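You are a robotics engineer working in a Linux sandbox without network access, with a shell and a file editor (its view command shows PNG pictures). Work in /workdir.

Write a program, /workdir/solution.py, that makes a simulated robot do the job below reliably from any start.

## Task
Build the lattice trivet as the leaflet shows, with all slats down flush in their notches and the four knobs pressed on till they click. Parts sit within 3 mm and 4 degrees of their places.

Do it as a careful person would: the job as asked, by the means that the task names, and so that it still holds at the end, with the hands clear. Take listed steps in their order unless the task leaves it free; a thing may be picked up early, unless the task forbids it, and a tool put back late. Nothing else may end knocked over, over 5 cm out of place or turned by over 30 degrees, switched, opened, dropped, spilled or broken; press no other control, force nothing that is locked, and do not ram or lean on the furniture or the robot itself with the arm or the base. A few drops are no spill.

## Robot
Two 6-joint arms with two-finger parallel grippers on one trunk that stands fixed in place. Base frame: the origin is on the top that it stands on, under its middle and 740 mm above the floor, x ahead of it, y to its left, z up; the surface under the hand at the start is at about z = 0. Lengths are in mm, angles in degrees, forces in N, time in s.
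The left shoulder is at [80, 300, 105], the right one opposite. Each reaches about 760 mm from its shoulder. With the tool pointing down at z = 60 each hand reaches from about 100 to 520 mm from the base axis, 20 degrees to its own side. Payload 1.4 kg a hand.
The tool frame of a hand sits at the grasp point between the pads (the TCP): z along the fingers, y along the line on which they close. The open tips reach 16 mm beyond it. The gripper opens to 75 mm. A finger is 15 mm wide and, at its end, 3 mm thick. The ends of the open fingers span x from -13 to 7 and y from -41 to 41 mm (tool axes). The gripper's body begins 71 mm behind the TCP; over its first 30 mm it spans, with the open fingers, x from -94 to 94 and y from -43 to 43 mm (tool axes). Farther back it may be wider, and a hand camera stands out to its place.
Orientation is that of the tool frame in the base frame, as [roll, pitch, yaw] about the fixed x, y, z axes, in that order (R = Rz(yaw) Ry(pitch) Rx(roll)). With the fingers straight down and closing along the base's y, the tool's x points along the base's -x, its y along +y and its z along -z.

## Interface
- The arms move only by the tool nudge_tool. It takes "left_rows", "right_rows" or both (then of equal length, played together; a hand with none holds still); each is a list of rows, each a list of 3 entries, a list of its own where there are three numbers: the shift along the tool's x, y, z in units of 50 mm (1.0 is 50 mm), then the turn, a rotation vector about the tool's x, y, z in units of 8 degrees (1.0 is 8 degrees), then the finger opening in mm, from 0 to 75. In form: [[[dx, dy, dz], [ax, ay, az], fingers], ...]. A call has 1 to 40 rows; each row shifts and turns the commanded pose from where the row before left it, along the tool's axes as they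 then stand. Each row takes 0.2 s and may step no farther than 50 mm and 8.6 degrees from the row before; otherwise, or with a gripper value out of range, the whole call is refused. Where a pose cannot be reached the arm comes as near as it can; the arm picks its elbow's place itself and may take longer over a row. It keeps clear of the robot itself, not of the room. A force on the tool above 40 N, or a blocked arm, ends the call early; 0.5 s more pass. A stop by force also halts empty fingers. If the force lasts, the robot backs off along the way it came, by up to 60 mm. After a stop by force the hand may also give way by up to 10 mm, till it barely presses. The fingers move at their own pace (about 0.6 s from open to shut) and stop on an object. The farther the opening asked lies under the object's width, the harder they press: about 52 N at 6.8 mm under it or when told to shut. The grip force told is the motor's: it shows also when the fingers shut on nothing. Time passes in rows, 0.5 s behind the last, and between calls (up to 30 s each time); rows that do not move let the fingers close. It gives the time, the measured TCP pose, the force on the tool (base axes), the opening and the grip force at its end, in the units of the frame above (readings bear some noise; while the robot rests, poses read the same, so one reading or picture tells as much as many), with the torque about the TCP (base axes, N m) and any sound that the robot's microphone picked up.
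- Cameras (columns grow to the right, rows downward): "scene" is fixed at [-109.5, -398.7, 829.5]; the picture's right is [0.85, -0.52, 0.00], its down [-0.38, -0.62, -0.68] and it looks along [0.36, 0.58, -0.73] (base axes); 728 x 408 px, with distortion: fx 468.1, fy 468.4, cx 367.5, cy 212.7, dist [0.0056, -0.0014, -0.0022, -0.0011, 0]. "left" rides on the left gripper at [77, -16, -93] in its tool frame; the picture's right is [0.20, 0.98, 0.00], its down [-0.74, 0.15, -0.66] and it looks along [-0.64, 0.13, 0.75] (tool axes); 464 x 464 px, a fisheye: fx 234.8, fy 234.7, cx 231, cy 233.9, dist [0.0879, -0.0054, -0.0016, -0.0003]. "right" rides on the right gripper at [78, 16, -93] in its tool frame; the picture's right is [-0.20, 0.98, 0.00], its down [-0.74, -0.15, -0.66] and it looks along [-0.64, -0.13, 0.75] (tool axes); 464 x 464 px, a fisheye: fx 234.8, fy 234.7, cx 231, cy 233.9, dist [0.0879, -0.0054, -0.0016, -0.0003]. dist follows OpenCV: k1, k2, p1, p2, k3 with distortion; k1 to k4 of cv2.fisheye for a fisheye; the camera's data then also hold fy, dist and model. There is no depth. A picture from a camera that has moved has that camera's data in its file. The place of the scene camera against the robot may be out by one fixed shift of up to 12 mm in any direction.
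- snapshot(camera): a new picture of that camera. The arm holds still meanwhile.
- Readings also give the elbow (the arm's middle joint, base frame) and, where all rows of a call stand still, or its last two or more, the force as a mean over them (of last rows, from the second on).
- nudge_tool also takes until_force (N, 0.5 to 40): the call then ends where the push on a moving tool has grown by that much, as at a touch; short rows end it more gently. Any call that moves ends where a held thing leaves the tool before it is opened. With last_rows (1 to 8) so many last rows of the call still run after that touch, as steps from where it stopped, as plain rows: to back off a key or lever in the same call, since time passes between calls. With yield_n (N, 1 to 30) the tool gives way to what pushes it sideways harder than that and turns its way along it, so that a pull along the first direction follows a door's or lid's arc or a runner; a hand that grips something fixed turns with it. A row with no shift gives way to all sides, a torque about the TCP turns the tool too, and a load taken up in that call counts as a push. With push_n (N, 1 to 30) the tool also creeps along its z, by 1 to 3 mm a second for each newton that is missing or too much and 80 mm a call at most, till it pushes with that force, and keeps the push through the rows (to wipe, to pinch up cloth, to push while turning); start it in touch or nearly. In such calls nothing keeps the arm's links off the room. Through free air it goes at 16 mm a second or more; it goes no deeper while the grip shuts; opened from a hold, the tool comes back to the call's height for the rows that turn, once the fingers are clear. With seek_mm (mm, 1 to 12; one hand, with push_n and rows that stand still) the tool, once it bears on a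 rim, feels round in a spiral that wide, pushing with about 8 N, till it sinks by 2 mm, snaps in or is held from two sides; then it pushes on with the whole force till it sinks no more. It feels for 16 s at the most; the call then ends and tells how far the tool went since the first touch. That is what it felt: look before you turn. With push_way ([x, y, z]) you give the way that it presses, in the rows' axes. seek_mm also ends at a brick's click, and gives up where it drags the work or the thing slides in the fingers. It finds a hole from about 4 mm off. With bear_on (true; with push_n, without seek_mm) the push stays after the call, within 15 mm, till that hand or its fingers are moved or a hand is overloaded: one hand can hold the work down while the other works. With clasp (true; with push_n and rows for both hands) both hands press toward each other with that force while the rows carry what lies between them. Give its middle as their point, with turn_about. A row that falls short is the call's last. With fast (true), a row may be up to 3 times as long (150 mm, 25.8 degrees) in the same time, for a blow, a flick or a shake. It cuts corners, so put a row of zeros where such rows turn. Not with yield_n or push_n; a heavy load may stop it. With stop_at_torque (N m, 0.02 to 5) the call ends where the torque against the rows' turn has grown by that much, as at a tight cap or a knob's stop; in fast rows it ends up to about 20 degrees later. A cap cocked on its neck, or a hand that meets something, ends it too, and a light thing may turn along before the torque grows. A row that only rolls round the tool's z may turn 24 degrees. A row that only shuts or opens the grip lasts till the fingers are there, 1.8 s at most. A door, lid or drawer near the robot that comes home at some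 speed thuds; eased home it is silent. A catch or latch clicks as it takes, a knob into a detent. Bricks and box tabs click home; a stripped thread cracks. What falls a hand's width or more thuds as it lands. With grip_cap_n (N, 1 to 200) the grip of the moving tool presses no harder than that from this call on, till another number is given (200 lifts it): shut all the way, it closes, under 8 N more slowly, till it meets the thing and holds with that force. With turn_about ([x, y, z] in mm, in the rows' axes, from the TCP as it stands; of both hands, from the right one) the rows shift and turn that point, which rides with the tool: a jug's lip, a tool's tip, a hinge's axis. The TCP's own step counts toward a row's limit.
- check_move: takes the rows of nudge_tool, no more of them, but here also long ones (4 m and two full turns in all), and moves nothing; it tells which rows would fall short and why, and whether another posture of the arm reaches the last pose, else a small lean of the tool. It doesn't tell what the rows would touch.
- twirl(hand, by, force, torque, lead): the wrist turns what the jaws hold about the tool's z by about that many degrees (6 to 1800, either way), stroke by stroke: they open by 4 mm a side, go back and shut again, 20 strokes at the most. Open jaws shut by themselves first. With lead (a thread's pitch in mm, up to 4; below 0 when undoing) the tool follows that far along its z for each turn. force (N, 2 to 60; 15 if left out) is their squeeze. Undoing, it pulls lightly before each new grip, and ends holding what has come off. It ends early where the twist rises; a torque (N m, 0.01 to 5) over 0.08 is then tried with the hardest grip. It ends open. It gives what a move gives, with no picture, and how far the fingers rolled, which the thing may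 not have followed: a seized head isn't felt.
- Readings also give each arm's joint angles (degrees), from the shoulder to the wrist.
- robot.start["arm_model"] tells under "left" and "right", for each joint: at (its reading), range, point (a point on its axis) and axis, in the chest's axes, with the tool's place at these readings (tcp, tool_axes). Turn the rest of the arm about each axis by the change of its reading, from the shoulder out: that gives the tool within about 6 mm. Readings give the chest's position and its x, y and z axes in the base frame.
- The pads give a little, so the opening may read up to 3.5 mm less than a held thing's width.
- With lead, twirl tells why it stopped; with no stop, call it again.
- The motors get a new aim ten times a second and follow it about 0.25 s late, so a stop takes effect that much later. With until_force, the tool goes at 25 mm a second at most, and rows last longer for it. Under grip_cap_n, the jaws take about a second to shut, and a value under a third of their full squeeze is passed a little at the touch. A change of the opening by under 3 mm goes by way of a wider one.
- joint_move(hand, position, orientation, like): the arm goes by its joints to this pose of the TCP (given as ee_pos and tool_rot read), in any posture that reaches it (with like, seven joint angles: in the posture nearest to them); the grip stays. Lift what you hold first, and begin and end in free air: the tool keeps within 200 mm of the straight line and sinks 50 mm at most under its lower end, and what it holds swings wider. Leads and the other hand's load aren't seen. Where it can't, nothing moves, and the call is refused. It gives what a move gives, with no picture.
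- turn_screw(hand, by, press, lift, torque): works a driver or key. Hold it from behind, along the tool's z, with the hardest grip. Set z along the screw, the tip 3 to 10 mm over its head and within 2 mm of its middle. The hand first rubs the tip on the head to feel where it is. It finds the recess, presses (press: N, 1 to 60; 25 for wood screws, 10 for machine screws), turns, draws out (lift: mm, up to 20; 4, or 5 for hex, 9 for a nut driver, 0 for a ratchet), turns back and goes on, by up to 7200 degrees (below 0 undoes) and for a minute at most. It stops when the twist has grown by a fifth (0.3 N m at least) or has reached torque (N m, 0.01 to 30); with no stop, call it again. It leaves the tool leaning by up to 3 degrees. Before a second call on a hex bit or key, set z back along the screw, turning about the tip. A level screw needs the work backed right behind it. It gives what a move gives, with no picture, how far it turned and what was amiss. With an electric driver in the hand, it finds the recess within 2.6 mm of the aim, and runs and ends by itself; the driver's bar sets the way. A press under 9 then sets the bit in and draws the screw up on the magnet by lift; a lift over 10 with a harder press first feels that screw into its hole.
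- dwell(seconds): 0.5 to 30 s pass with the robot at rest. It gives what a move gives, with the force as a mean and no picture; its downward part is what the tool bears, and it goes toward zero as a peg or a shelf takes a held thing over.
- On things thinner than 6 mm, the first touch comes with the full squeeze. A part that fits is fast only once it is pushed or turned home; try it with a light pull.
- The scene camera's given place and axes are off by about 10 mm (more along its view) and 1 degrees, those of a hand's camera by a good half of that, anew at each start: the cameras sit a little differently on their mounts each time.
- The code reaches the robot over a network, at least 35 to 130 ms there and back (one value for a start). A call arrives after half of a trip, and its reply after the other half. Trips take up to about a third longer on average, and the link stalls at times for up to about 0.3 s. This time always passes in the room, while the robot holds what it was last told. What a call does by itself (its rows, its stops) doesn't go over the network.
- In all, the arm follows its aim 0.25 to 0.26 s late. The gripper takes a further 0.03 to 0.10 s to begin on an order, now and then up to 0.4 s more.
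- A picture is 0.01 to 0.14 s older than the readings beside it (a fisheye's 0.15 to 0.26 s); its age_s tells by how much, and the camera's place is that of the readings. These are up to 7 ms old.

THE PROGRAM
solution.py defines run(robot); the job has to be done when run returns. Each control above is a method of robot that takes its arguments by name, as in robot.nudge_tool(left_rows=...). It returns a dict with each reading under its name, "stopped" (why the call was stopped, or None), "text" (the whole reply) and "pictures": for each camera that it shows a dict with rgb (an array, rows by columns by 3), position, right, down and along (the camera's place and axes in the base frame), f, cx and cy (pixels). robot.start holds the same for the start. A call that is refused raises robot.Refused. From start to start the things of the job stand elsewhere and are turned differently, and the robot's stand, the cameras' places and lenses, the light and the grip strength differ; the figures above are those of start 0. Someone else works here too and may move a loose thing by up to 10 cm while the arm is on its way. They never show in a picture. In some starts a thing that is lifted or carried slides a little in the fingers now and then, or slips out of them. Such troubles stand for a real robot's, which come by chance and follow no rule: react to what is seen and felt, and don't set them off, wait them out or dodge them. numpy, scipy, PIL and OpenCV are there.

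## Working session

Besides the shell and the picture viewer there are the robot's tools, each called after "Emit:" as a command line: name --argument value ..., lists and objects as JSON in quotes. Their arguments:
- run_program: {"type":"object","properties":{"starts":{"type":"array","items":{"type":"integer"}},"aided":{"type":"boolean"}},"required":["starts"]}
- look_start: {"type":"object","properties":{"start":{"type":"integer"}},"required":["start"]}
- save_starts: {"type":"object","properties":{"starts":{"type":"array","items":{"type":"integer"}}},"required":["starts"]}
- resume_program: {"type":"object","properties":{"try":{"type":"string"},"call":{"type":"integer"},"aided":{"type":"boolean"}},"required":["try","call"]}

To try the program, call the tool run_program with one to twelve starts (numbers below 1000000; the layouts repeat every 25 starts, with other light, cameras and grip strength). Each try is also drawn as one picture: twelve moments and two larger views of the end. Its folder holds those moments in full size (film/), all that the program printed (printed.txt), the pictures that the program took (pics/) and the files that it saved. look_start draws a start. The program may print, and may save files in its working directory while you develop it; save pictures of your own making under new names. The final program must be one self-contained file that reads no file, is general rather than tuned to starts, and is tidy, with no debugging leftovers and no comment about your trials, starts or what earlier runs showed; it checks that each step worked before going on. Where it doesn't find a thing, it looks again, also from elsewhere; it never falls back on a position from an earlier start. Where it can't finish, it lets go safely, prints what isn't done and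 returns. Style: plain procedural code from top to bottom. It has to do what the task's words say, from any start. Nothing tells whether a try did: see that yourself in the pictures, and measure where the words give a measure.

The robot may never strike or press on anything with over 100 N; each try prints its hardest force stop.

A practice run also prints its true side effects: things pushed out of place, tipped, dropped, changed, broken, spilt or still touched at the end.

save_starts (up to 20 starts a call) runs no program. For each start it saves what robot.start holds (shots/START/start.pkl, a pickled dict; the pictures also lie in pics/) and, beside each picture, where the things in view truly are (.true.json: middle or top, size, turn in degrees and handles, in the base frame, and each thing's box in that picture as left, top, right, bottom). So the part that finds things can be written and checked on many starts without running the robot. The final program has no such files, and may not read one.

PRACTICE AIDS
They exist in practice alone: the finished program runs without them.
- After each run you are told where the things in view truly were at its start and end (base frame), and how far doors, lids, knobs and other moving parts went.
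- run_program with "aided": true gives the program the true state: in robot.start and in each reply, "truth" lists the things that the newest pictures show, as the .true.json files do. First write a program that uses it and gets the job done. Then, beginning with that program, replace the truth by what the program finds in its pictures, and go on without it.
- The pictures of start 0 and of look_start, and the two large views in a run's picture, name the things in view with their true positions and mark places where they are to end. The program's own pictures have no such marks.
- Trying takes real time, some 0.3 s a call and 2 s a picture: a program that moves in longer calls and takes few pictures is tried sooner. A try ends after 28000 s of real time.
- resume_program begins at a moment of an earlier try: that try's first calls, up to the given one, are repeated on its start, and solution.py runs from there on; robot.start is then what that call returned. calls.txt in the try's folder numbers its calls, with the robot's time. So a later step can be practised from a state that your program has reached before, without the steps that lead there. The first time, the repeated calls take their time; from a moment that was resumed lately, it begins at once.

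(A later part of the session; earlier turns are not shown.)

```bash
cd /workdir; cat dev/p5_find.py dev/p4_move.py
```

```text
# ---------------------------------------------------------------- finding things

CELL, WORK_RADIUS = 2.5, 540
MAP = np.stack(np.meshgrid(np.arange(-100, 830, CELL), np.arange(-400, 800, CELL), 0, indexing='ij'), -1)[:, :, 0]
SHEET = pose(turn=[0, LEAFLET_LEAN, 0])
MAST_FOOT = np.array([[-50, -50, 0], [50, 50, 70]])
LEAFLET_BOX = np.array([[0, -LEAFLET_WIDTH / 2, 0], [120, LEAFLET_WIDTH / 2, LEAFLET_HEIGHT]])


def make_view(picture, arm=None):
    view = dict(picture, pose=given_camera(picture), arm=arm)
    if arm:
        view['opening'], view['read q'] = arm['width'], arm['read q']
    develop(view)
    return view


def develop(view):
    """Works out what depends on the calibration."""
    arm = view['arm']
    view['open'] = open_pixels(view, arm['camera'], view['opening']) if arm else open_pixels(view)
    view['classes'], view['bright'] = colour_classes(view)
    if arm:
        view['pose'] = camera_pose(view, arm['errors'])


def camera_pose(view, errors):
    arm = view['arm']
    return tool_pose(arm, view['read q'] + joint_errors(arm, view['read q'], errors)) @ arm['camera']


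def pixels_of(view, points):
    return project(view, apply(inv(view['pose']), points))


def find_leaflet(views):
    """The pose of the middle of the leaflet's lower edge, x pointing behind it: white inside its rim, not outside."""
    def rim(inset):
        half, top = LEAFLET_WIDTH / 2 - inset, LEAFLET_HEIGHT - inset
        return np.vstack([grid([0], np.linspace(-half, half, 9), [inset, top]),
                          grid([0], [-half, half], np.linspace(inset, top, 6)[1:-1])])

    def score(places, margin):
        points = apply(SHEET, np.vstack([rim(margin), rim(-margin)]))
        sunk = points[:, 2] < 0
        points[sunk] = points[sunk] * [0, 1, 0] - [margin, 0, 0]
        points = apply(pose(places * [1, 1, 0], places * [0, 0, 1]), points)
        total = 0
        for view, white in zip(views, whites):
            inner, outer = np.split(look_up(blurred(white, margin / 8), pixels_of(view, points)), 2, 1)
            total = total + (inner - outer).sum(1)
        return total

    whites = [view['classes'][..., CHANNEL['knob']] * np.clip(view['bright'] * 4 + 1.2, 0, 1) for view in views]
    places = grid(np.arange(200, 760, 24), np.arange(-400, 700, 30), np.arange(-84, 85, 7))
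    places = places[np.argsort(-score(places, 22))[:12]]
    places = (places[:, None] + grid(*[np.arange(-12, 13, 6)] * 2, np.arange(-4, 5, 2))).reshape(-1, 3)
    places = places[np.argmax(score(places, 10))] + grid(*[np.arange(-8, 9, 2)] * 2, np.arange(-3, 3.1, .75))
    return level(*places[np.argmax(score(places, 6))])


def add_to_map(cell, view, fresh=True):
    """Lays a view onto the map, which holds the colour classes as seen from above.

    A thing stands where its colour shows both low and high over the table. Steep views count most, and a fresh one
    outweighs the older ones.
    """
    eye = view['pose'][:3, 3]
    weight = np.clip((eye[2] - SLAT_HEIGHT / 2) / norm(eye - MAP, axis=-1), 0, 1) ** 4
    seen = weight > 2e-3
    points, to_sheet = MAP[seen], inv(cell['leaflet'] @ SHEET)
    pixels = pixels_of(view, points + [[[0, 0, 6]], [[0, 0, 14]]])
    robot = [MAST_FOOT] + [BASE_PLATE + cell[name]['point'][0] * [1, 1, 0] for name in ('left', 'right')]
    clear = look_up(view['open'], pixels).min(0) > .99
    clear[clear] = ~(hidden(points[clear], eye, np.array(robot) + [[-6], [6]]) | hidden(
        apply(to_sheet, points[clear]), (to_sheet @ view['pose'])[:3, 3], LEAFLET_BOX[None] + [[-6], [6]]))
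    seen[seen], pixels = clear, pixels[:, clear]
    both = look_up(view['classes'], pixels)
    both[..., CHANNEL['knob']] *= np.clip(look_up(view['bright'], pixels) * 2 + 2.4, 0, 1)
    classes = both.min(0)
    classes[:, CHANNEL['table']] = both[..., CHANNEL['table']].max(0)
    new, old = weight[seen][:, None], cell['weight'][seen]
    if fresh:
        old = np.minimum(old, np.maximum(.03, .4 - 2 * new))
    cell['map'][seen] = (old * cell['map'][seen] + new * classes) / (old + new)
    cell['weight'][seen] = old + new


def redraw_map(cell, views, keep):
    """Lays views onto the map; what it showed before keeps no more than this weight."""
    cell['weight'] = np.minimum(cell['weight'], keep)
    for view in views:
        add_to_map(cell, view, False)


def footprint(T, half_length, half_width):
    """The cells of the map inside a rectangle."""
    local = apply(inv(level(*T[:2, 3], yaw_of(T))), MAP)
    return (abs(local[..., 0]) < half_length) & (abs(local[..., 1]) < half_width)


def paint(cell, kind, T, there):
    """Notes on the map that a part has been put at pose T, or taken from there."""
    half = LENGTH[kind] / 2
    cell['map'][footprint(T, half + 6, 17 if kind == 'knob' else 14)] = np.eye(len(COLOURS))[CHANNEL['table']]
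    if there:
        cells = footprint(T, half, half if kind == 'knob' else SLAT_WIDTH / 2)
        cell['map'][cells], cell['weight'][cells] = np.eye(len(COLOURS))[CHANNEL[kind]], .4


def best_matches(plane, template, size, yaws):
    """For each cell of a map, the best match of template(along, across) and its yaw."""
    offsets = np.arange(-(size // CELL), size // CELL + 1) * CELL
    x, y = np.meshgrid(offsets, offsets, indexing='ij')
    best, best_yaw = np.full(plane.shape, -1.), np.zeros(plane.shape)
    for yaw in yaws:
        c, s = np.cos(np.radians(yaw)), np.sin(np.radians(yaw))
        kernel = template(abs(c * x + s * y), abs(c * y - s * x))
        match = cv2.filter2D(plane, -1, kernel / kernel.clip(0).sum(), borderType=cv2.BORDER_REPLICATE)
        best_yaw[match > best] = yaw
        best = np.maximum(best, match)
    return best, best_yaw


def find_frame(cell):
    """Notes where the map shows the frame; of its two like ends, the one that was its front stays so."""
    def rails(along, across):
        outward = np.maximum(along - END_RAIL, across - SIDE_RAIL)
        return 1.5 * (abs(outward) < 10) - .5 * (abs(outward) < 28)

    before = 0 if cell['frame'] is None else yaw_of(cell['frame'])
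    match, yaws = best_matches(cell['map'][..., CHANNEL['frame']], rails, 190, before + np.arange(-88, 90, 4))
    best = np.unravel_index(np.argmax(match), match.shape)
    cell['frame'] = level(*MAP[best][:2], yaws[best])


def table_top(cell):
    """The cells of the map that lie well within the table's edges."""
    _, labels, stats, _ = cv2.connectedComponentsWithStats((cell['map'][..., CHANNEL['table']] > .7).astype(np.uint8))
    bare = (labels > 0) & (stats[labels, cv2.CC_STAT_AREA] > 1500)
    top = np.zeros(bare.shape, np.uint8)
    if bare.any():
        cv2.fillConvexPoly(top, cv2.convexHull(cv2.findNonZero(bare.astype(np.uint8))), 1)
    return cv2.erode(top, np.ones((13, 13))) > 0


def find_parts(cell, kind):
    """The loose parts of a kind that the map shows, the plainest first."""
    half = LENGTH[kind] / 2

    def slat(along, across):
        return 1.5 * (along < half) * (across < 6) - .5 * (along < half + 15) * (across < 16)

    def knob(along, across):
        return 1.15 * (np.hypot(along, across) < 9) - .15 * (np.hypot(along, across) < 30)

    plane = cell['map'][..., CHANNEL[kind]] - .3 * cell['map'][..., CHANNEL['table']]
    if kind == 'long':
        plane = plane + .5 * cell['map'][..., CHANNEL['frame']]
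    plane[footprint(cell['frame'], FRAME_LENGTH / 2 + 3, FRAME_WIDTH / 2 + 3) | ~table_top(cell)] = -.3
    left, top, width, height = cv2.boundingRect((blurred(plane, 1) > .4).astype(np.uint8))
    window = np.s_[max(top - 8, 0):top + height + 8, max(left - 8, 0):left + width + 8]
    match, yaws = np.zeros((2,) + plane.shape)
    search_for = (knob, 30, [0]) if kind == 'knob' else (slat, half + 20, np.arange(0, 180, 2.5))
    match[window], yaws[window] = best_matches(plane[window], *search_for)
    match[blurred(cell['map'][..., CHANNEL['table']], 35 / CELL) < .2] = 0
    match[norm(MAP - cell['frame'][:3, 3], axis=-1) > WORK_RADIUS] = 0
    for dud in cell['duds']:
        match[footprint(dud, 25, 15)] = 0
    parts = []
    while match.max() > .4 and len(parts) < COUNT[kind] + 2:
        best = np.unravel_index(np.argmax(match), match.shape)
        T = level(*MAP[best][:2], yaws[best])
        spine = apply(T, grid(np.linspace(-half, half, 20), [0], [0]))
        if all(np.mean(norm(spine[:, None] - part['spine'], axis=2).min(1) < 14) < .25 for part in parts):
            parts.append({'kind': kind, 'pose': T, 'match': match[best], 'spine': spine})
        match[footprint(T, half * .6 + 14, 16)] = 0
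    return parts


def list_parts(cell):
    """Notes the loose parts that are left, of each kind no more than there can be."""
    cell['parts'] = []
    for kind, count in COUNT.items():
        count -= sum(built == kind for built, _ in cell['built'])
        cell['parts'] += find_parts(cell, kind)[:count] if count else []


def fit_colour(view, kind, T, spread, pivot):
    """Moves a pose in the camera's axes, along and about the pivot's axes, until the thing covers its colour."""
    eye = inv(T)[:3, 3]
    if kind == 'knob':
        rim = knob_outline(eye)[0] - KNOB_MIDDLE
        inside, outside = KNOB_MIDDLE + np.vstack([rim * .92, rim * .6]), KNOB_MIDDLE + np.vstack([rim * 1.08, rim * 1.3])
    else:
        boxes = (FRAME if kind == 'frame' else SHAPES[kind])['boxes']
        far, top = boxes[:, 1].max(0), boxes[:, 1, 2].max() - .5
        step = (4, 4) if kind == 'frame' else (2, 1.5)
        points = grid(*[np.arange(-far[i] - 14.3, far[i] + 15, step[i]) for i in (0, 1)], [top])
        covered = hidden(eye + (points - eye) * eye[2] / (eye[2] - top), eye, boxes)
        inside = points[((points[:, None] > boxes[:, 0]) & (points[:, None] < boxes[:, 1])).all(2).any(1)]
        outside = points[~covered & ((abs(points[:, :2]) > far[:2] - RAIL_WIDTH - 15).any(1))]
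    points, weights = apply(inv(pivot) @ T, np.vstack([inside, outside])), np.r_[[1] * len(inside), [-.5] * len(outside)]
    colour = 2 * view['classes'][..., CHANNEL[kind]] - view['open']
    planes = [blurred(colour, sigma) for sigma in (4, 2.5, 1.2)]
    some = np.random.default_rng(0).permutation(len(points))[:400]

    def score(draws, progress):
        moved = apply(pivot @ pose(draws[:, :3], draws[:, 3:]), points[some])
        return look_up(planes[int(progress * 3)], project(view, moved)) @ weights[some]
    change = search(score, spread, count=35 * np.count_nonzero(spread))
    return pivot @ pose(change[:3], change[3:]) @ inv(pivot) @ T


def fit_ends(view, kind, T):
    """Shifts a slat's pose in the camera's axes along the slat, until it ends where the bare table begins."""
    half, eye, middle = LENGTH[kind] / 2, inv(T)[:3, 3], SLAT_HEIGHT / 2
    x, shifts = np.arange(-2 * half - 20, 2 * half + 20), np.arange(-half, half + 1)
    pixels = project(view, apply(T, grid(x, [-3, 0, 3], [middle]))).reshape(-1, 3, 2)
    classes, shown = look_up(view['classes'], pixels), look_up(view['open'], pixels).min(1)
    own, bare = classes[..., CHANNEL[kind]].max(1), classes[..., CHANNEL['table']].min(1)
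    corners = grid([-half, half], [0, SLAT_HEIGHT])
    ends = eye[0] + (shifts[:, None] + corners[:, 0] - eye[0]) * (eye[2] - middle) / (eye[2] - corners[:, 1])
    covered = (x > ends.min(1, keepdims=True)) & (x < ends.max(1, keepdims=True))
    score = covered @ (shown * (.4 + .6 * own - 4 * bare)) - .2 * abs(shifts)
    return T @ pose([shifts[np.argmax(score)], 0, 0])


def colour_share(view, kind, T):
    """Which share of a thing's top shows its colour, and which share of that top is in the picture."""
    if kind == 'knob':
        points = (knob_outline(inv(T)[:3, 3])[0] + KNOB_MIDDLE) / 2
    else:
        boxes = (FRAME if kind == 'frame' else SHAPES[kind])['boxes']
        tops = boxes[boxes[:, 1, 2] == boxes[:, 1, 2].max()]
        points = np.vstack([low + (high - low) * grid(np.linspace(.15, .85, max(3, int(high[0] - low[0]) // 6)), [.3, .7], [1])
                            for low, high in tops])
    pixels = project(view, apply(T, points))
    seen = look_up(view['open'], pixels)
    return look_up(view['classes'][..., CHANNEL[kind]], pixels).sum() / (seen.sum() + 1e-6), seen.mean()


def measure(view, kind, T, doubt):
    """The pose of a loose part in a picture, or None if it isn't near T, which may be off by about doubt.

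    One picture cannot tell how far off a knob is, so it keeps the height of T.
    """
    T = inv(view['pose']) @ T
    if kind == 'knob':
        T = fit_colour(view, kind, T, [doubt, doubt, 0, 0, 0, 0], T)
        T, hits, share = fit_outline(view, knob_outline, T, [3, 3, .01, .001, .001, .001])
    else:
        T = fit_ends(view, kind, fit_colour(view, kind, T, [0, doubt * .7, 0, 0, 0, doubt / 3], T))
        T, hits, share = locate(view, part_outline(kind), T, grid(np.arange(-14, 15), [-1, 0, 1], [-3, 0, 3], [0], [0], [0]),
                                [3, 3, 2, .5, .5, 1])
    colour, seen = colour_share(view, kind, T)
    good = hits > 12 and share > .35 and colour > .4 and seen > .15
    return view['pose'] @ T if good else None


def trivet_shape(cell):
    return joined([FRAME] + [placed(SHAPES[kind], place) for kind, place in cell['built'] if kind != 'knob'])


def calibrate(cell, arm, views, doubt):
    """Fits the arm's joint errors to views of the resting frame, whose place is known within doubt, and gives that place."""
    seen, outline = [], outline_of(trivet_shape(cell), spacing=3)
    for view in views:
        T = inv(view['pose']) @ cell['frame']
        if look_up(view['open'], project(view, apply(T, FRAME['edges'][:, 0]))).mean() > .4:
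            T = fit_colour(view, 'frame', T, [8, 8, 8, 3, 3, 3], np.eye(4))
            T, hits, share = fit_outline(view, outline, T, [9, 9, 9, 3, 3, 3])
            if share > .45 and hits > 200:
                seen.append((view, T))
    if len(seen) < (2 if doubt > 10 else 1):
        raise Lost('the %s camera does not show the frame' % arm['name'])

    def misses(x):
        place = cell['frame'] @ level(*x[9:])
        gaps = [gap(camera_pose(view, x[:9]), place @ inv(T)) * [1, 1, 1, 3, 3, 3] for view, T in seen]
        return np.concatenate([*gaps, x[:9] / [1, 2, 2, 2, 2, 2, 1.5, 1.5, 1.5], x[9:] / doubt])
    best = least_squares(misses, np.r_[arm['errors'], 0, 0, 0], loss='soft_l1', f_scale=2)
    angles = motor_angles(arm, arm['goal'])
    arm['errors'] = best.x[:9]
    arm['goal'] = angles + joint_errors(arm, angles)
    for view in views:
        view['pose'] = camera_pose(view, arm['errors'])
    return cell['frame'] @ level(*best.x[9:])
# ---------------------------------------------------------------- moving

def rows_for(arm, aims):
    steps = gap(inv(np.concatenate([[arm['aim']], aims[:-1]])) @ aims).round(5)
    return [[list(step[:3] / 50), list(step[3:] / 8), float(arm['opening'])] for step in steps]


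def send(arm, angles, **options):
    """Plays one row for each set of motor angles."""
    aims = tool_pose(arm, np.array(angles))
    rows = rows_for(arm, aims)
    for first in range(0, len(rows), 40):
        reply = arm['robot'].nudge_tool(**{arm['name'] + '_rows': rows[first:first + 40]}, **options)
        arm['aim'] = aims[first:first + 40][-1]
        take_reading(arm, reply)
        if reply['stopped']:
            arm['goal'] = arm['q']
            anchor(arm)
            raise Trouble('the move was stopped: %s' % reply['stopped'])
    return reply


def anchor(arm):
    """Rows are relative, so their errors add up: this ties the robot's aim to the arm's goal again."""
    angles = motor_angles(arm, arm['goal'])
    arm['aim'] = tool_pose(arm, angles)
    with suppress(arm['robot'].Refused):
        take_reading(arm, arm['robot'].joint_move(
            hand=arm['name'], position=list(arm['aim'][:3, 3]), like=list(np.insert(angles, 2, 0)),
            orientation=list(Rotation.from_matrix(arm['aim'][:3, :3]).as_euler('xyz', degrees=True))))


def follow(arm, path, free=True):
    """Runs through true joint angles, leading each joint by the lag that its friction causes.

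    A move through free air also teaches how large that lag is.
    """
    path = np.array(path)
    steps = np.diff(path, axis=0, prepend=[arm['goal']])
    way = np.clip(steps / .04, -1, 1)
    angles = motor_angles(arm, path)
    led = angles + way * np.where(way > 0, arm['lag'][0], arm['lag'][1])
    arm['goal'] = path[-1]
    reply = send(arm, [*led, led[-1], led[-1], led[-1], angles[-1]])
    if free:
        short = np.clip((angles[-1] - arm['read q']) * way[-1], -1, 1) * (abs(steps[-4:].sum(0)) > .6)
        arm['lag'] = np.clip(arm['lag'] + .35 * short * [way[-1] > 0, way[-1] < 0], -1, 2.5)
    return reply


def swing(arm, a, b):
    """Joint angles for the rows of a move from a to b by the joints, if possible with the height changing evenly."""
    poses = tool_pose(arm, np.linspace(a, b, 12))
    steps = gap(poses[1:], poses[:-1])
    count = int(11 * max(norm(steps[:, :3], axis=1).max() / 40, norm(steps[:, 3:], axis=1).max() / 7)) + 5
    pace = np.minimum(1, np.minimum(np.arange(1, count + 1) / 3, np.arange(count, 0, -1) / 5))
    parts = np.cumsum(pace) / pace.sum()
    path = a + parts[:, None] * (b - a)
    between = tool_pose(arm, path)
    between[:, 2, 3] = np.interp(parts, [0, 1], poses[[0, -1], 2, 3])
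    even, spare = solve(arm, between)
    return even if spare.min() >= 0 and abs(even - path).max() < 20 else path


def straight(arm, poses, pace=8, slack=1):
    """Joint angles for the rows of straight moves through tool poses, which may lie out of reach by slack."""
    between = []
    for begin, end in pairwise(poses):
        way = gap(end, begin)
        parts = np.linspace(0, 1, int(max(norm(way[:3]) / pace, norm(way[3:]) / 3, 2)) + 2)[1:, None] * way
        between.append(pose(parts[:, :3] + begin[:3, 3], parts[:, 3:]) @ pose(turn=gap(begin)[3:]))
    path, spare = solve(arm, np.concatenate(between))
    if spare.min() < -slack:
        raise Trouble('a pose is out of reach')
    return path.clip(*arm['range'].T)


def move(arm, poses, pace=8, free=True, slack=1):
    return follow(arm, straight(arm, [tool_pose(arm, arm['goal']), *poses], pace, slack), free)


def run_up(arm, T):
    """Arrives at tool pose T from above with every joint sliding, which stick and slip spoil least."""
    path = straight(arm, [tool_pose(arm, arm['goal']), T], 12)
    q = path[-1]
    J = jacobian(arm, q)
    ways = grid([1], [1], *[[-1, 1]] * 4) * [1.1, 1.1 + 6 / abs(J[2, 1]), 1.1, 1.1, 1.1, 1.1]
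    moved = ways @ J.T
    way = ways[np.argmin(norm(moved[:, :2], axis=1) + 2 * norm(moved[:, 3:], axis=1) + moved[:, 2] / 2)]
    back = path - np.linspace(0, 1, len(path))[:, None].clip(.6) * way
    follow(arm, [*back, *np.linspace(q - way, q, 5)[1:]])


def set_fingers(arm, opening):
    arm['opening'] = opening
    send(arm, [motor_angles(arm, arm['goal'])] * 3)
```

```bash
cd /workdir; cat dev/p3_see.py; cat dev/dbg.py dev/rl.py dev/sm.py
```

```text
# ---------------------------------------------------------------- shapes

def notched_bar(length, width, height, notches, floor):
    """Edges and solid boxes (low corner, high corner) of a bar along x whose notches open upwards."""
    half, lip = NOTCH_WIDTH / 2, height - CHAMFER
    outline = [(-length / 2, 0), (-length / 2, height)]
    for x in notches:
        outline += [(x - half - CHAMFER, height), (x - half, lip), (x - half, floor),
                    (x + half, floor), (x + half, lip), (x + half + CHAMFER, height)]
    outline += [(length / 2, height), (length / 2, 0)]
    edges = []
    for (x0, z0), (x1, z1) in zip(outline, outline[1:] + outline[:1]):
        edges += [[[x0, y, z0], [x1, y, z1]] for y in (-width / 2, width / 2)]
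        edges += [[[x0, -width / 2, z0], [x0, width / 2, z0]]] * (z0 != lip)
    teeth = zip([-length / 2, *(notches + half)], [*(notches - half), length / 2])
    boxes = [[[a, -width / 2, 0], [b, width / 2, height]] for a, b in teeth]
    return {'edges': np.array(edges), 'boxes': np.array(boxes + [[[-length / 2, -width / 2, 0], [length / 2, width / 2, floor]]])}


def placed(shape, T):
    """The shape at pose T, which turns it by right angles only."""
    return {'edges': apply(T, shape['edges']), 'boxes': np.sort(apply(T, shape['boxes']), axis=1)}


def joined(shapes):
    return {key: np.concatenate([shape[key] for shape in shapes]) for key in ('edges', 'boxes')}


def frame_shape():
    side = notched_bar(FRAME_LENGTH, RAIL_WIDTH, RAIL_HEIGHT, SHORT_SLOTS, SEAT_HEIGHT)
    end = notched_bar(FRAME_WIDTH - 2 * RAIL_WIDTH, RAIL_WIDTH, RAIL_HEIGHT, LONG_SLOTS, SEAT_HEIGHT)
    return joined([placed(side, level(0, y, 0)) for y in (SIDE_RAIL, -SIDE_RAIL)]
                  + [placed(end, level(x, 0, 90)) for x in (END_RAIL, -END_RAIL)])


def finger_lines(opening, side):
    """The front outer edge and the back inner edge of a finger, in the tool's axes."""
    front = np.column_stack([0 * FINGER_Z + FINGER_FRONT, side * (opening / 2 + FINGER_THICKNESS), FINGER_Z])
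    return front, np.column_stack([FINGER_BACK, 0 * FINGER_Z + side * opening / 2, FINGER_Z])


def finger_shape(opening):
    lines = [line for side in (-1, 1) for line in finger_lines(opening, side)]
    edges = [[a, b] for line in lines for a, b in zip(line[:4], line[1:5])]
    return {'edges': np.array(edges), 'boxes': np.zeros((0, 2, 3))}


FRAME = frame_shape()
SHORT_SLAT = placed(notched_bar(LENGTH['pale'], SLAT_WIDTH, SLAT_HEIGHT, LONG_SLOTS, SLAT_HEIGHT / 2),
                    pose([0, 0, SLAT_HEIGHT], [180, 0, 0]))
SHAPES = {'long': notched_bar(LENGTH['long'], SLAT_WIDTH, SLAT_HEIGHT, SHORT_SLOTS, SLAT_HEIGHT / 2),
          'pale': SHORT_SLAT, 'red': SHORT_SLAT}


def edge_points(edges, spacing):
    """Points along the edges, with the direction of the edge at each."""
    points, ways = [], []
    for a, b in edges:
        length = norm(b - a)
        count = int((length - 2) / spacing) + 1 if length > 3 else 0
        points += [a + (b - a) * (1 + (i + .5) / count * (length - 2)) / length for i in range(count)]
        ways += [(b - a) / length] * count
    return np.array(points), np.array(ways)


def hidden(points, eye, boxes):
    sight = (eye - points + 1e-9)[:, None]
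    a, b = (boxes[:, 0] + .15 - points[:, None]) / sight, (boxes[:, 1] - .15 - points[:, None]) / sight
    enter, leave = np.minimum(a, b).max(2), np.maximum(a, b).min(2)
    return ((leave > enter) & (leave > 0) & (enter < 1)).any(1)


# ---------------------------------------------------------------- pictures

# log(red / green) and log(blue / green) against those of the table, and the spread of the first
COLOURS = {'table': (0, 0, .07), 'knob': (.08, .25, .07), 'pale': (.23, -.1, .06),
           'frame': (.41, -.27, .08), 'long': (.37, .07, .08), 'red': (.82, -.02, .16)}
CHANNEL = {name: i for i, name in enumerate(COLOURS)}


def project(view, points):
    """Pixels of points given in the camera's axes."""
    k = view['dist']
    if view['model'] == 'fisheye':
        radius = norm(points[..., :2], axis=-1, keepdims=True) + 1e-9
        angle = np.minimum(np.arctan2(radius, points[..., 2:]), 1.6)
        flat = points[..., :2] / radius * angle * np.polyval([*k[3::-1], 1], angle ** 2)
    else:
        flat = points[..., :2] / np.maximum(points[..., 2:], 1)
        square = np.minimum((flat ** 2).sum(-1, keepdims=True), 2)
        tangential = np.array([k[3], k[2]])
        flat = flat * (np.polyval([k[4], k[1], k[0], 1], square) + 2 * flat @ tangential[:, None]) + square * tangential
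    return flat * [view['f'], view['fy']] + [view['cx'], view['cy']]


def look_up(image, pixels):
    flat = pixels.reshape(-1, 2).astype(np.float32)
    rows = np.resize(flat, (len(flat) // 1024 + 1, 1024, 2))
    values = cv2.remap(image, rows, None, cv2.INTER_LINEAR, borderValue=0).reshape((-1,) + image.shape[2:])
    return values[:len(flat)].reshape(pixels.shape[:-1] + image.shape[2:])


def blurred(image, sigma):
    return cv2.GaussianBlur(image.astype(np.float32), (0, 0), sigma)


def open_pixels(view, camera=None, opening=0):
    """1 where a picture shows the room, 0 at its rim and where it shows the camera's own hand."""
    mask = np.zeros(view['rgb'].shape[:2], np.uint8)
    mask[3:-3, 3:-3] = 1
    if camera is not None:
        rows, columns = np.indices(mask.shape)
        mask[np.hypot(columns - view['cx'], rows - view['cy']) > 1.1 * view['f']] = 0
        body = [[FINGER_FRONT, y * way, z] for z, way in ((-46, 1), (-250, -1)) for y in range(-90, 91, 10)]
        outlines = [np.round(project(view, apply(inv(camera), body))).astype(np.int32)]
        for side in (-1, 1):
            corners = np.vstack([*finger_lines(opening, side), [[FINGER_FRONT, side * opening / 2, TIP]]])
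            outlines.append(cv2.convexHull(np.round(project(view, apply(inv(camera), corners))).astype(np.int32)))
        for outline in outlines:
            cv2.fillPoly(mask, [outline], 0)
            cv2.polylines(mask, [outline], True, 0, 5)
    return mask.astype(np.float32)


def colour_classes(view):
    """For each pixel, how well it matches each of COLOURS, and how much brighter it is than the table."""
    light = np.log(blurred(view['rgb'], .6) + 4)
    hue = light[..., ::2] - light[..., 1:2]
    table = (view['open'] > 0) & (hue[..., 0] < .2) & (hue[..., 1] < -.1) & (light[..., 1] > 3.5)
    if table.sum() < 200:
        return np.zeros(hue.shape[:2] + (len(COLOURS),), np.float32), light[..., 1] * 0
    table &= hue[..., 1] < np.percentile(hue[table][:, 1], 15) + .1
    hue = hue - np.median(hue[table], 0)
    misses = [(((hue - middle) / [across, .1]) ** 2).sum(-1) / 2 for *middle, across in COLOURS.values()]
    match = np.exp(-np.stack(misses, -1)) * view['open'][..., None]
    return (match / (match.sum(-1, keepdims=True) + .02)).astype(np.float32), light[..., 1] - np.median(light[..., 1][table])


def pixels_and_normals(view, T, points, ways):
    pixels = project(view, apply(T, points))
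    along = project(view, apply(T, points + ways)) - pixels
    length = norm(along, axis=-1, keepdims=True) + 1e-9
    return pixels, along[..., ::-1] * [-1, 1] / length, length[..., 0]


def nearest_edges(image, pixels, normals, reach):
    """How far along each normal the best colour edge lies, and how strong it is."""
    offsets = np.arange(-reach - 1, reach + 1.01, .5)
    profile = look_up(image, pixels[:, None] + normals[:, None] * offsets[:, None])
    slope = norm(profile[:, 2:] - profile[:, :-2], axis=2)
    before, here, after = slope[:, :-2], slope[:, 1:-1], slope[:, 2:]
    offsets = offsets[2:-2]
    peaks = here * (here >= before) * (here >= after)
    best = np.arange(len(pixels)), np.argmax(peaks * np.exp(-(offsets / reach) ** 2), 1)
    fine = (before[best] - after[best]) / (before[best] - 2 * here[best] + after[best] - 1e-9)
    return offsets[best[1]] + np.clip(fine, -2, 2) / 4, peaks[best]


def crowded(pixels, normals):
    """Which points of an outline have another edge running so close by that the picture can't tell the two apart."""
    away, near = KDTree(pixels).query(pixels, 8)
    across, alike = (abs((vectors * normals[:, None]).sum(-1)) for vectors in (pixels[near] - pixels[:, None], normals[near]))
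    return ((away < 7) & (across > np.maximum(.5, away / 4)) & (across < 4) & (alike > .9)).any(1)


def fit_outline(view, outline, T, spread, reaches=(4, 3, 2, 1.5, 1.5)):
    """Draws an outline onto the picture's edges, starting at pose T in the camera's axes.

    outline(eye) gives the points that are in sight and their directions. spread tells how far the pose may be off
    along and about its own axes. Returns the pose and how many points, and which share of them, lie on an edge.
    """
    image, change = blurred(view['rgb'], .6), np.zeros(6)
    for reach in reaches:
        now = T @ pose(change[:3], change[3:])
        points, ways = outline(inv(now)[:3, 3])
        pixels, normals, length = pixels_and_normals(view, now, points, ways)
        usable = (look_up(view['open'], pixels) > .99) & (length > .2)
        if usable.sum() < 8:
            return now, 0, 0
        points, pixels, normals = points[usable], pixels[usable], normals[usable]
        offsets, strength = nearest_edges(image, pixels, normals, reach)
        weights = np.clip((strength - 4) / 16, 0, 1) * np.where(crowded(pixels, normals), .02, 1)
        probes = change + np.eye(6) * .01
        moved = project(view, apply(T @ pose(probes[:, :3], probes[:, 3:]), points))
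        J, step = ((moved - pixels) * normals).sum(-1).T / .01, np.zeros(6)
        prior = np.diag(1 / np.square(spread))
        for _ in range(6):
            trust = weights / (1 + ((J @ step - offsets) / (reach / 4)) ** 2)
            step = np.linalg.solve((J.T * trust) @ J + prior, (J.T * trust) @ offsets - prior @ change)
        change = change + step
    hits = (abs(J @ step - offsets) < .7) & (strength > 5.6)
    return T @ pose(change[:3], change[3:]), hits.sum(), hits.mean()


def outline_of(shape, cover=None, spacing=2):
    """The outline of a shape for fit_outline; cover is a further shape that hides parts of it."""
    points, ways = edge_points(shape['edges'], spacing)
    boxes = joined([shape, cover])['boxes'] if cover else shape['boxes']

    @cache
    def in_sight(*eye):
        seen = ~hidden(points, np.array(eye), boxes)
        return points[seen], ways[seen]
    return lambda eye: in_sight(*np.round(eye / 2) * 2)


def knob_outline(eye):
    """The outline of a knob for fit_outline: that of an ellipsoid whose foot is cut off."""
    sight = (eye - KNOB_MIDDLE) / KNOB_AXES
    ahead, sine = sight / norm(sight), min(1 / norm(sight), .9)
    across = np.cross(ahead, [0, 1, 0]) / norm(np.cross(ahead, [0, 1, 0]))
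    angles = np.linspace(0, 2 * np.pi, 72, endpoint=False)[:, None]
    spokes = np.cos(angles) * across + np.sin(angles) * np.cross(ahead, across)
    points = KNOB_MIDDLE + KNOB_AXES * (spokes * np.sqrt(1 - sine ** 2) + ahead * sine)
    ways, there = np.cross(ahead, spokes) * KNOB_AXES, points[:, 2] > .5
    return points[there], ways[there] / norm(ways[there], axis=1, keepdims=True)


def part_outline(kind, cover=None):
    return knob_outline if kind == 'knob' else outline_of(SHAPES[kind], cover)


def best_on_edges(view, outline, poses):
    """The one of these poses at which an outline lies best on the picture's edges."""
    points, ways = outline(inv(poses).mean(0)[:3, 3])
    shown = np.flatnonzero(look_up(view['open'], project(view, apply(poses.mean(0), points))) > .99)
    some = np.random.default_rng(0).permutation(shown)[:160]
    pixels, normals, _ = pixels_and_normals(view, poses, points[some], ways[some])
    image = blurred(np.log(view['rgb'] + 8.), 1)
    steps = norm(look_up(image, pixels + 1.5 * normals) - look_up(image, pixels - 1.5 * normals), axis=-1)
    return poses[np.argmax((np.sqrt(steps) * look_up(view['open'], pixels)).sum(1))]


def locate(view, outline, T, changes, spread):
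    """fit_outline from T, or from one of these changes to it if that does clearly better."""
    other = best_on_edges(view, outline, T @ pose(changes[:, :3], changes[:, 3:]))
    first, second = fit_outline(view, outline, T, spread), fit_outline(view, outline, other, spread)
    return second if second[1] > 1.04 * first[1] else first


def search(score, spread, rounds=15, count=300):
    """The six numbers that score best, found by drawing ever closer around the best of each round."""
    random = np.random.default_rng(0)
    mean, cover = np.zeros(6), np.diag(np.square(spread, dtype=float))
    for done in range(rounds):
        draws = random.multivariate_normal(mean, cover, count)
        best = draws[np.argsort(-score(draws, done / rounds))[:count // 10]]
        cover = .7 * (best - mean).T @ (best - mean) / len(best) + .3 * cover
        mean = best.mean(0)
    return mean


def camera_on_hand(arm, views):
    """Where the hand's camera truly sits, from the open fingers, which stay put while the room goes by."""
    view = dict(views[0], rgb=np.mean([view['rgb'] for view in views], 0))
    view['open'] = open_pixels(view)
    outline = outline_of(finger_shape(75), spacing=1)
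    shifts = grid(np.arange(-20, 21, 1.3), np.arange(-13, 14, 1.3), np.arange(-22, 21, 2))
    T = best_on_edges(view, outline_of(finger_shape(75), spacing=4), inv(arm['given camera']) @ pose(shifts))
    T, _, share = fit_outline(view, outline, T, [5, 5, 5, .6, .6, .6], (3, 2, 2, 1.5, 1.5))
    return inv(T), share


# ================================================================ practice only
import pickle, traceback, time, copy, builtins
np.set_printoptions(precision=2, suppress=True, linewidth=200)
LOG, DBG = [], {'clock': 0, 'n': 0, 'calls': 0, 'cell': None, 'pics': 0}
TXT = open('log.txt', 'w')


def print(*a):
    builtins.print('%4.0f c%d' % (DBG['clock'], DBG['calls']), *a, file=TXT, flush=True)


def note(tag, **kw):
    LOG.append((tag, copy.deepcopy(kw)))


def save_log():
    pickle.dump(LOG, open('log.pkl', 'wb'))


def slim(view):
    return {k: view[k] for k in ('pose', 'dist', 'model', 'f', 'fy', 'cx', 'cy', 'opening', 'id', 'read q') if k in view}


def state(cell):
    return {k: ({a: b for a, b in v.items() if a != 'robot'} if k in ('left', 'right') else v) for k, v in cell.items() if k not in ('map', 'weight')}


class Spy:
    def __init__(self, robot):
        self.robot, self.start, self.Refused = robot, robot.start, robot.Refused

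    def __getattr__(self, name):
        def call(**kw):
            DBG['calls'] += 1
            if DBG['clock'] > DBG.get('limit', 1500): raise RuntimeError('time is up')
            r = getattr(self.robot, name)(**kw)
            DBG['clock'] = r.get('clock', DBG['clock'])
            DBG['last'] = r
            if name == 'snapshot':
                p = r['pictures'][kw['camera']]
                p['id'] = DBG['pics'] = DBG['calls']
                cv2.imwrite('v%04d.png' % p['id'], p['rgb'][..., ::-1])
                if r.get('truth'): note('truth', id=p['id'], things=r['truth'])
            if name == 'check_move' and 'short' in r['text']: print('   check:', r['text'][-200:])
            keys = set(r) - DBG.setdefault('keys', set(self.start))
            if keys: print('   KEYS', {k: str(r[k])[:80] for k in keys}); DBG['keys'] |= keys
            if r.get('stopped'): print('   STOP', r['stopped'])
            extra = [l for l in r['text'].split('\n') if any(w in l.lower() for w in ('sound', 'click', 'thud', 'heard', 'short', 'left the', 'seek', 'sank', 'slip', 'microphone'))]
            if extra and name != 'check_move': print('   TEXT', extra)
            return r
        return call


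def traced(name, after):
    f = globals().get(name)
    if f is None: return

    def g(*a, **k):
        t = time.process_time()
        try:
            r = f(*a, **k)
        except Trouble as e:
            print(name, 'TROUBLE', e)
            raise
        DBG['cpu'] = time.process_time() - t
        after(r, *a, **k)
        return r
    globals()[name] = g


def place_text(T):
    return '(%.0f,%.0f,%.0f)' % (*T[:2, 3], yaw_of(T))


def grip_text(g):
    return 'x%d/l%d' % (round((g @ [-2.5, 0, 9, 1])[0]), round(gap(inv(DOWN) @ g)[4]))


def _follow(r, arm, path, free=True):
    print('   move', len(path), 'z%.0f' % tool_pose(arm, arm['goal'])[2, 3], 'miss', gap(arm['pose'], tool_pose(arm, arm['goal'])), 'F', r[arm['name'] + '_contact_force'], 'w', arm['width'])
    note('move', id=DBG['calls'], arm=arm['name'], path=np.array(path), q=arm['q'], lag=arm['lag'], free=free)


def _fit(r, view, outline, T, spread, reaches=None):
    if 'id' in view:
        pts = outline(inv(r[0])[:3, 3])[0]
        note('fit', view=slim(view), T0=T, T=r[0], hits=r[1], share=r[2], pts=pts.astype(np.float16))
        print('      fit v%d n%d hits %d share %.2f' % (view['id'], len(pts), r[1], r[2]), gap(inv(T) @ r[0]))


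def _state(r, cell, *a, **k):
    DBG['cell'] = cell
    note('state', id=DBG['calls'], cell=state(cell), map=(cell['map'] * 255).astype(np.uint8) if DBG.get('maps') else None)


def _list(r, cell):
    DBG['cell'] = cell
    print('   parts', ' '.join('%s%s%.2f' % (p['kind'][0], place_text(p['pose']), p['match']) for p in cell['parts']), 'cpu %.1f' % DBG['cpu'])
    im = (cell['map'] @ np.array([[60, 90, 60], [255, 255, 255], [0, 255, 255], [0, 128, 255], [255, 0, 0], [0, 0, 255]], np.float32)).astype(np.uint8)
    for p in cell['parts']:
        a, b = [tuple(int(v) for v in np.round((x[:2] - MAP[0, 0, :2]) / CELL)[::-1]) for x in p['spine'][[0, -1]]]
        cv2.line(im, a, b, (255, 0, 255), 1)
    cv2.imwrite('m%04d.png' % DBG['calls'], im[::-1, ::-1])


traced('follow', _follow)
traced('fit_outline', _fit)
traced('list_parts', _list)
traced('survey', lambda r, cell, arm: (print('KNOWN', arm['name'], arm['errors'], 'cam', gap(arm['camera'], arm['given camera']), 'frame', place_text(cell['frame']), 'leaflet', place_text(cell['leaflet']), 'cpu %.1f' % DBG['cpu']), _state(r, cell)))
traced('plan_fetch', lambda p, cell, kind, place: print('PLAN', kind, p['arm']['name'], place_text(p['pose']), grip_text(p['grip']), 'cost %.0f' % p['cost'], p['final'], 'cpu %.1f' % DBG['cpu']))
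traced('take', lambda *a: None)
traced('feel_table', lambda r, arm, T, grip: print('  TABLE %.1f' % r[2, 3], 'at', place_text(r)))
traced('press_knob', lambda r, cell, place, target: print('  PRESSED', cell['left']['clicked']))
traced('pick_up', lambda r, cell, plan, T: (print('TAKEN', plan['part']['kind'], plan['arm']['width'], gap(plan['arm']['load']['pose'], inv(plan['grip']))), _state(r, cell)))
traced('colour_share', lambda r, view, kind, T: print('      colour', kind, '%.2f seen %.2f' % r))
traced('see_both', lambda r, cell, place: (print('  MISS', r[1], 'frame', place_text(cell['frame']), 'load', gap(inv(cell['left']['load']['pose']), DOWN)), _state(r, cell)))
traced('see_placed', lambda r, cell, view, kind, place: (print('PLACED', kind, r and r[1]), _state(r, cell)))
traced('height_over', lambda r, arm, target: print('  HEIGHT %.1f' % r))
traced('put_down', lambda r, cell, arm, place: print('PUT'))
traced('build', lambda r, cell, kind, place: (print('BUILT' if r else 'FAILED', kind), _state(r, cell), save_log()))
traced('travel', lambda *a, **k: None)
_run = run


def run(robot):
    note('start', s=robot.start)
    try:
        (main if 'main' in globals() else _run)(Spy(robot))
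    except Exception:
        print(traceback.format_exc())
    finally:
        print('END cpu %.0f' % time.process_time())
        save_log()
# load a run's views
exec(open('dev/env.py').read())
class Run:
    def __init__(s,d):
        s.d='runs/'+d; s.LOG=pickle.load(open(s.d+'/log.pkl','rb'))
        s.states=[e for t,e in s.LOG if t=='state']; s.fits={}
        for t,e in s.LOG:
            if t=='fit': s.fits.setdefault(e['view']['id'],[]).append(e)
    def cell(s,i):
        c=[e for e in s.states if e['id']<=i]; return (c[-1] if c else s.states[0])['cell']
    def view(s,i,name='left'):
        v=dict(s.fits[i][0]['view']); v['rgb']=cv2.imread(s.d+'/v%04d.png'%i)[...,::-1].copy(); v['arm']=a=s.cell(i)[v.get('name',name)]
        v['open']=open_pixels(v,a['camera'],v['opening']); v['classes'],v['bright']=colour_classes(v); return v
# sm.py BATCH [starts] : compact timeline
import sys,glob,re
ds=sorted(glob.glob('runs/%s_start*'%sys.argv[1]),key=lambda d:int(d.split('start')[1]))
for d in ds:
    if sys.argv[2:] and d.split('start')[1] not in sys.argv[2:]: continue
    out=[]
    for l in open(d+'/log.txt'):
        w=l.split()
        if len(w)<3: continue
        if w[2]=='BUILT': out.append(w[3][0].upper()+w[0])
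        elif w[2]=='PUT': out.append('put')
        elif w[2]=='KNOWN': out.append('survey-'+w[3][0])
        elif w[2]=='PRESSED' and w[3]=='False': out.append('noclick')
        elif w[2]=='PLACED' and (w[4]=='None' or abs(float(re.findall(r'-?\d+\.\d*',l)[2]))>2): out.append('[%s placed %s]'%(w[1],'None' if w[4]=='None' else re.findall(r'-?\d+\.\d*',l)[2]))
        elif len(w)>3 and w[3]=='part:': out.append('[%s %s]'%(w[1],' '.join(w[4:])[-48:]))
        elif 'thud' in l or 'Error' in l or w[2] in('FAILED','Not'): out.append('<%s>'%' '.join(w[1:])[:50])
    print(d[9:],' '.join(out))
```

```bash
cd /workdir; cat dev/p1_geom.py dev/p2_arm.py; python3 dev/sm.py 016
```

```text
"""Builds the lattice trivet: four long slats, three pale and two red short slats, four corner knobs.

Lengths are in mm and angles in degrees. A pose is a 4 x 4 matrix; most helpers also take stacks of them.
A slat's own x runs along it, and the origin of every part lies under its middle.
"""
from contextlib import suppress
from functools import cache
from itertools import islice, pairwise, permutations

import cv2
import numpy as np
from numpy.linalg import inv, norm
from scipy.optimize import least_squares
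from scipy.spatial import KDTree
from scipy.spatial.transform import Rotation

FRAME_LENGTH, FRAME_WIDTH, RAIL_WIDTH, RAIL_HEIGHT = 250, 200, 18, 28
SLAT_WIDTH, SLAT_HEIGHT, NOTCH_WIDTH, CHAMFER = 12, 20, 12.8, 1.2
SEAT_HEIGHT, PIN_HEIGHT, KNOB_HEIGHT = 8, 8, 22
KNOB_AXES, KNOB_MIDDLE = np.array([10.7, 10.7, 13.1]), np.array([0., 0, 9])
LONG_SLOTS = np.array([-54., -18, 18, 54])
SHORT_SLOTS = np.array([-76., -38, 0, 38, 76])
PINS = np.array([[114., 91], [114, -91], [-114, -91], [-114, 91]])
END_RAIL, SIDE_RAIL = (FRAME_LENGTH - RAIL_WIDTH) / 2, (FRAME_WIDTH - RAIL_WIDTH) / 2
LENGTH = {'long': 250, 'pale': 200, 'red': 200, 'knob': 22}
COUNT = {'long': 4, 'pale': 3, 'red': 2, 'knob': 4}
LEAFLET_WIDTH, LEAFLET_HEIGHT, LEAFLET_LEAN = 420, 297, 27


class Trouble(Exception):
    """A step did not work out."""


class Lost(Trouble):
    """A thing is not where it was seen last."""


# ---------------------------------------------------------------- poses

def pose(shift=(0, 0, 0), turn=(0, 0, 0)):
    """The pose with this place and this rotation vector."""
    shift, turn = np.asarray(shift, float), np.asarray(turn, float)
    T = np.zeros(np.broadcast_shapes(shift.shape, turn.shape)[:-1] + (4, 4))
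    matrices = Rotation.from_rotvec(np.radians(turn.reshape(-1, 3))).as_matrix()
    T[..., :3, :3] = matrices.reshape(turn.shape[:-1] + (3, 3))
    T[..., :3, 3] = shift
    T[..., 3, 3] = 1
    return T


def pose_of_axes(position, axes):
    return pose(position, np.degrees(Rotation.from_matrix(np.transpose(axes)).as_rotvec()))


def level(x, y, yaw, z=0):
    return pose([x, y, z], [0, 0, yaw])


def yaw_of(T):
    return np.degrees(np.arctan2(T[..., 1, 0], T[..., 0, 0]))


def wrap(angle, period=360):
    return (angle + period / 2) % period - period / 2


def apply(T, points):
    return np.asarray(points, float) @ np.swapaxes(T[..., :3, :3], -1, -2) + T[..., None, :3, 3]


def gap(A, B=np.eye(4)):
    """The shift and the rotation vector that lead from pose B to pose A."""
    turn = A[..., :3, :3] @ np.swapaxes(B[..., :3, :3], -1, -2)
    vector = Rotation.from_matrix(turn.reshape(-1, 3, 3)).as_rotvec().reshape(turn.shape[:-1])
    return np.concatenate([A[..., :3, 3] - B[..., :3, 3], np.degrees(vector)], -1)


def grid(*axes):
    return np.stack(np.meshgrid(*axes, indexing='ij'), -1).reshape(-1, len(axes)).astype(float)


DOWN = pose(turn=[0, 180, 0])
HALF_TURN = pose(turn=[0, 0, 180])


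# ---------------------------------------------------------------- arm model

JOINTS = [0, 1, 3, 4, 5, 6]
HOME = np.array([0., 0, 90, 0, 90, 0])
FOLDED = np.array([0., -30, 75, 80, 90, 0])
TIP = 16
FINGER_Z = np.array([16., 8, -4, -12, -25, -50])
FINGER_THICKNESS = np.array([2.5, 4.1, 6.1, 7.8, 13.2, 23.6])
FINGER_FRONT = 7
FINGER_BACK = np.array([-3.9, -11.4, -21, -26, -35, -55])
CAMERA_PLACE = {'left': [77, -16, -93], 'right': [77, 16, -93]}
BASE_PLATE = np.array([[-38, -100, 0], [38, 100, 20]])


def make_arm(robot, name):
    """The arm's model, restated for the posture HOME, in which all its axes lie along those of the base."""
    start = robot.start
    model, chest = start['arm_model'][name], np.array(start['chest position'])
    given = {'home': np.array(model['at'])[JOINTS], 'point': np.array(model['point'])[JOINTS] + chest,
             'axis': np.array(model['axis'])[JOINTS], 'tool': pose_of_axes(model['tcp'] + chest, model['tool_axes'])}
    moves = links(given, HOME)
    points, tool = apply(moves, given['point'][:, None])[:, 0], tool_pose(given, HOME)
    points[:, 1] = tool[1, 3] = points[0, 1]
    points[5, 2] = points[3, 2]
    arm = {'robot': robot, 'name': name, 'home': HOME, 'range': np.array(model['range'])[JOINTS], 'point': points,
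           'axis': np.round(moves[:, :3, :3] @ given['axis'][..., None])[..., 0], 'tool': pose(tool[:3, 3], [0, 90, 0]),
           'errors': np.zeros(9), 'lag': np.array([[.5, .7, .9, .7, .7, .7]] * 2),
           'known': False, 'tours': 0, 'opening': 75, 'load': None, 'clicked': False, 'sent to': [], 'unlucky': []}
    take_reading(arm, start)
    arm['aim'] = arm['read']
    arm['goal'] = arm['q']
    arm['camera'] = arm['given camera'] = inv(arm['read']) @ given_camera(start['pictures'][name])
    return arm


def given_camera(picture):
    return pose_of_axes(picture['position'], [picture['right'], picture['down'], picture['along']])


def links(arm, q):
    """How each link has moved from the posture in which the model is given."""
    moves = pose(arm['point'], (q - arm['home'])[..., None] * arm['axis']) @ pose(-arm['point'])
    for i in range(1, 6):
        moves[..., i, :, :] = moves[..., i - 1, :, :] @ moves[..., i, :, :]
    return moves


def tool_pose(arm, q):
    return links(arm, q)[..., 5, :, :] @ arm['tool']


def jacobian(arm, q):
    """How the tool shifts and turns for a degree of each joint."""
    moves = links(arm, q)
    tcp = (moves[..., 5, :, :] @ arm['tool'])[..., None, :3, 3]
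    axes = (moves[..., :3, :3] @ arm['axis'][..., None])[..., 0]
    points = apply(moves, arm['point'][:, None])[..., 0, :]
    return np.swapaxes(np.concatenate([np.radians(np.cross(axes, tcp - points)), axes], -1), -1, -2)


def bearing(arm, point):
    offset = point[..., :2] - arm['point'][0, :2]
    return np.degrees(np.arctan2(offset[..., 1], offset[..., 0]))


def distance(arm, point):
    return norm(point[..., :2] - arm['point'][0, :2], axis=-1)


def solve(arm, T):
    """The joint angles for tool pose T, and by how many degrees they keep off their ends (below 0: out of reach).

    Points in the arm's upright plane are complex numbers: outwards and upwards.
    """
    foot, shoulder, elbow, bend = arm['point'][:4] @ [1, 0, 1j]
    upper, fore, hand = elbow - shoulder, bend - elbow, arm['point'][4, 0] - bend.real
    moved = T @ inv(arm['tool'])
    wrist = apply(moved, arm['point'][3:4] + [hand, 0, 0])[..., 0, :]
    azimuth = bearing(arm, wrist)
    M = (pose(turn=-azimuth[..., None] * [0, 0, 1]) @ moved)[..., :3, :3]
    pitch, yaw = np.arctan2(-M[..., 2, 0], M[..., 0, 0]), np.arcsin(M[..., 1, 0].clip(-1, 1))
    span = foot.real + distance(arm, wrist) + 1j * wrist[..., 2] - hand * np.exp(-1j * pitch) - shoulder
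    fold = np.arccos(np.clip((abs(span) ** 2 - abs(upper) ** 2 - abs(fore) ** 2) / 2 / abs(upper * fore), -1, 1))
    fold = fold - np.angle(upper / fore)
    lift = np.angle((upper + fore * np.exp(-1j * fold)) / span)
    turns = [np.radians(azimuth), lift, fold, pitch - lift - fold, yaw, np.arctan2(-M[..., 1, 2], M[..., 1, 1])]
    q = HOME + wrap(np.degrees(np.stack(turns, -1))) * arm['axis'].sum(1)
    spare = np.minimum(q - arm['range'][:, 0], arm['range'][:, 1] - q).min(-1)
    return q, np.minimum(spare, (abs(upper) + abs(fore) - abs(span)) / 2)


def joint_errors(arm, q, errors=None):
    """True minus read joint angles: a fixed offset each, and sag that grows with the lever."""
    errors = arm['errors'] if errors is None else errors
    lever = jacobian(arm, q)[..., 2, :] / 5
    return errors[:6] + np.r_[0, errors[6:], 0, 0] * lever


def take_reading(arm, reply):
    name = arm['name']
    turn = Rotation.from_euler('xyz', reply[name + '_tool_rot'], degrees=True)
    arm['read'] = pose(reply[name + '_ee_pos'], np.degrees(turn.as_rotvec()))
    arm['read q'] = solve(arm, arm['read'])[0]
    arm['q'] = arm['read q'] + joint_errors(arm, arm['read q'])
    arm['pose'] = tool_pose(arm, arm['q'])
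    arm['width'] = reply[name + '_grip_width']
    listen(arm, reply)


def listen(arm, reply):
    arm['clicked'] |= any(sound in str(reply.get('heard')) for sound in ('snap', 'click'))


def motor_angles(arm, q):
    return q - joint_errors(arm, q - joint_errors(arm, q))


def polar_pose(arm, azimuth, radius, height, roll=0, lean=0):
    """A tool pose given from the arm's own axis; a lean points the fingers outwards."""
    azimuth, radius, height, roll, lean = np.broadcast_arrays(azimuth, radius, height, roll, lean)
    nil = 0 * azimuth
    return (pose(arm['point'][0] * [1, 1, 0], np.stack([nil, nil, azimuth], -1))
            @ pose(np.stack([radius, nil, height], -1), np.stack([nil, -lean, nil], -1))
            @ pose(turn=np.stack([nil, nil, roll], -1)) @ DOWN)


start4 survey-l L140 L243 L345 put L429 P474 P508 P571 R616 R675 K724 K773 put K860 put K947
start6 survey-l L119 L160 L206 L249 P290 P326 P361 R395 R436 K487 K541 K588 K635
start9 survey-l [c55 the frame is not where it was] put survey-l L226 L276 L346 L389 [c227 placed 3.64] [c238 the part is not in the fingers as it should be] put P568 P622 [c306 no pale part is in sight and within reach] survey-l survey-r [c351 no pale part is in sight and within reach] survey-l survey-r [c397 no pale part is in sight and within reach] survey-l P890 R933 put R1016 K1064 K1110 K1156 K1204
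start11 survey-l L115 L177 L256 [c123 no long part is in sight and within reach] [c148 the left camera does not show the frame] survey-l L435 P483 P518 P576 R611 R650 K692 K735 K784 K846
start12 survey-l L131 L179 L267 [c131 no long part is in sight and within reach] [c156 the left camera does not show the frame] survey-l L414 P495 P531 P575 R620 put [c354 placed 8.28] R761 K813 K857 K906 K965
start14 survey-l L113 L163 L225 L276 [c144 the pale part has gone] [c177 the pale part cannot be lined up] put [c242 no pale part could be taken] [c290 no pale part could be taken] [c338 no pale part could be taken] [c387 no pale part could be taken] [c436 no pale part could be taken] [c484 no pale part could be taken] [c532 no pale part could be taken] [c580 no pale part could be taken] <c580 FAILED pale> <c588 Not done: 3 pale, 2 red, 4 knob>
start16 survey-l L111 L178 L233 put L368 P411 P456 P496 R534 R576 K634 K689 put K773 put K862
start17 survey-l L127 L212 L266 L335 P377 P428 P527 R562 R601 K651 K701 K762 K819
start18 survey-l L133 L180 L230 L279 [c136 no pale part could be taken] P343 P395 survey-r put P510 R544 put R642 K684 K727 K781 K832
start19 survey-l L98 L164 L212 L282 P327 [c174 tool; the commanded pose is now the measured one] survey-r P428 [c219 no pale part is in sight and within reach] survey-l put [c284 placed 6.84] [c306 placed 6.9] [c328 placed 7.] [c334 tool; the commanded pose is now the measured one] [c336 no pale part is in sight and within reach] survey-l survey-r [c381 no pale part is in sight and within reach] survey-l survey-r [c427 no pale part is in sight and within reach] survey-l survey-r [c470 no pale part is in sight and within reach] survey-l survey-r [c516 no pale part is in sight and within reach] survey-l survey-r [c562 no pale part is in sight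 and within reach] <c562 FAILED pale> <c562 Not done: 1 pale, 2 red, 4 knob>
start22 survey-l L154 L190 L264 put L368 P408 P448 [c242 no pale part is in sight and within reach] survey-l [c284 the right camera does not show the frame] survey-l P623 R669 R708 K752 K802 put [c487 no knob part could be taken] K964 [c521 no knob part is in sight and within reach] survey-l [c549 no knob part is in sight and within reach] survey-l [c591 the part is not in the fingers as it should be] put K1161
start24 survey-l L102 L277 L364 put L571 P607 P646 P690 R725 R778 K838 put K972 put K1052 put K1154
```

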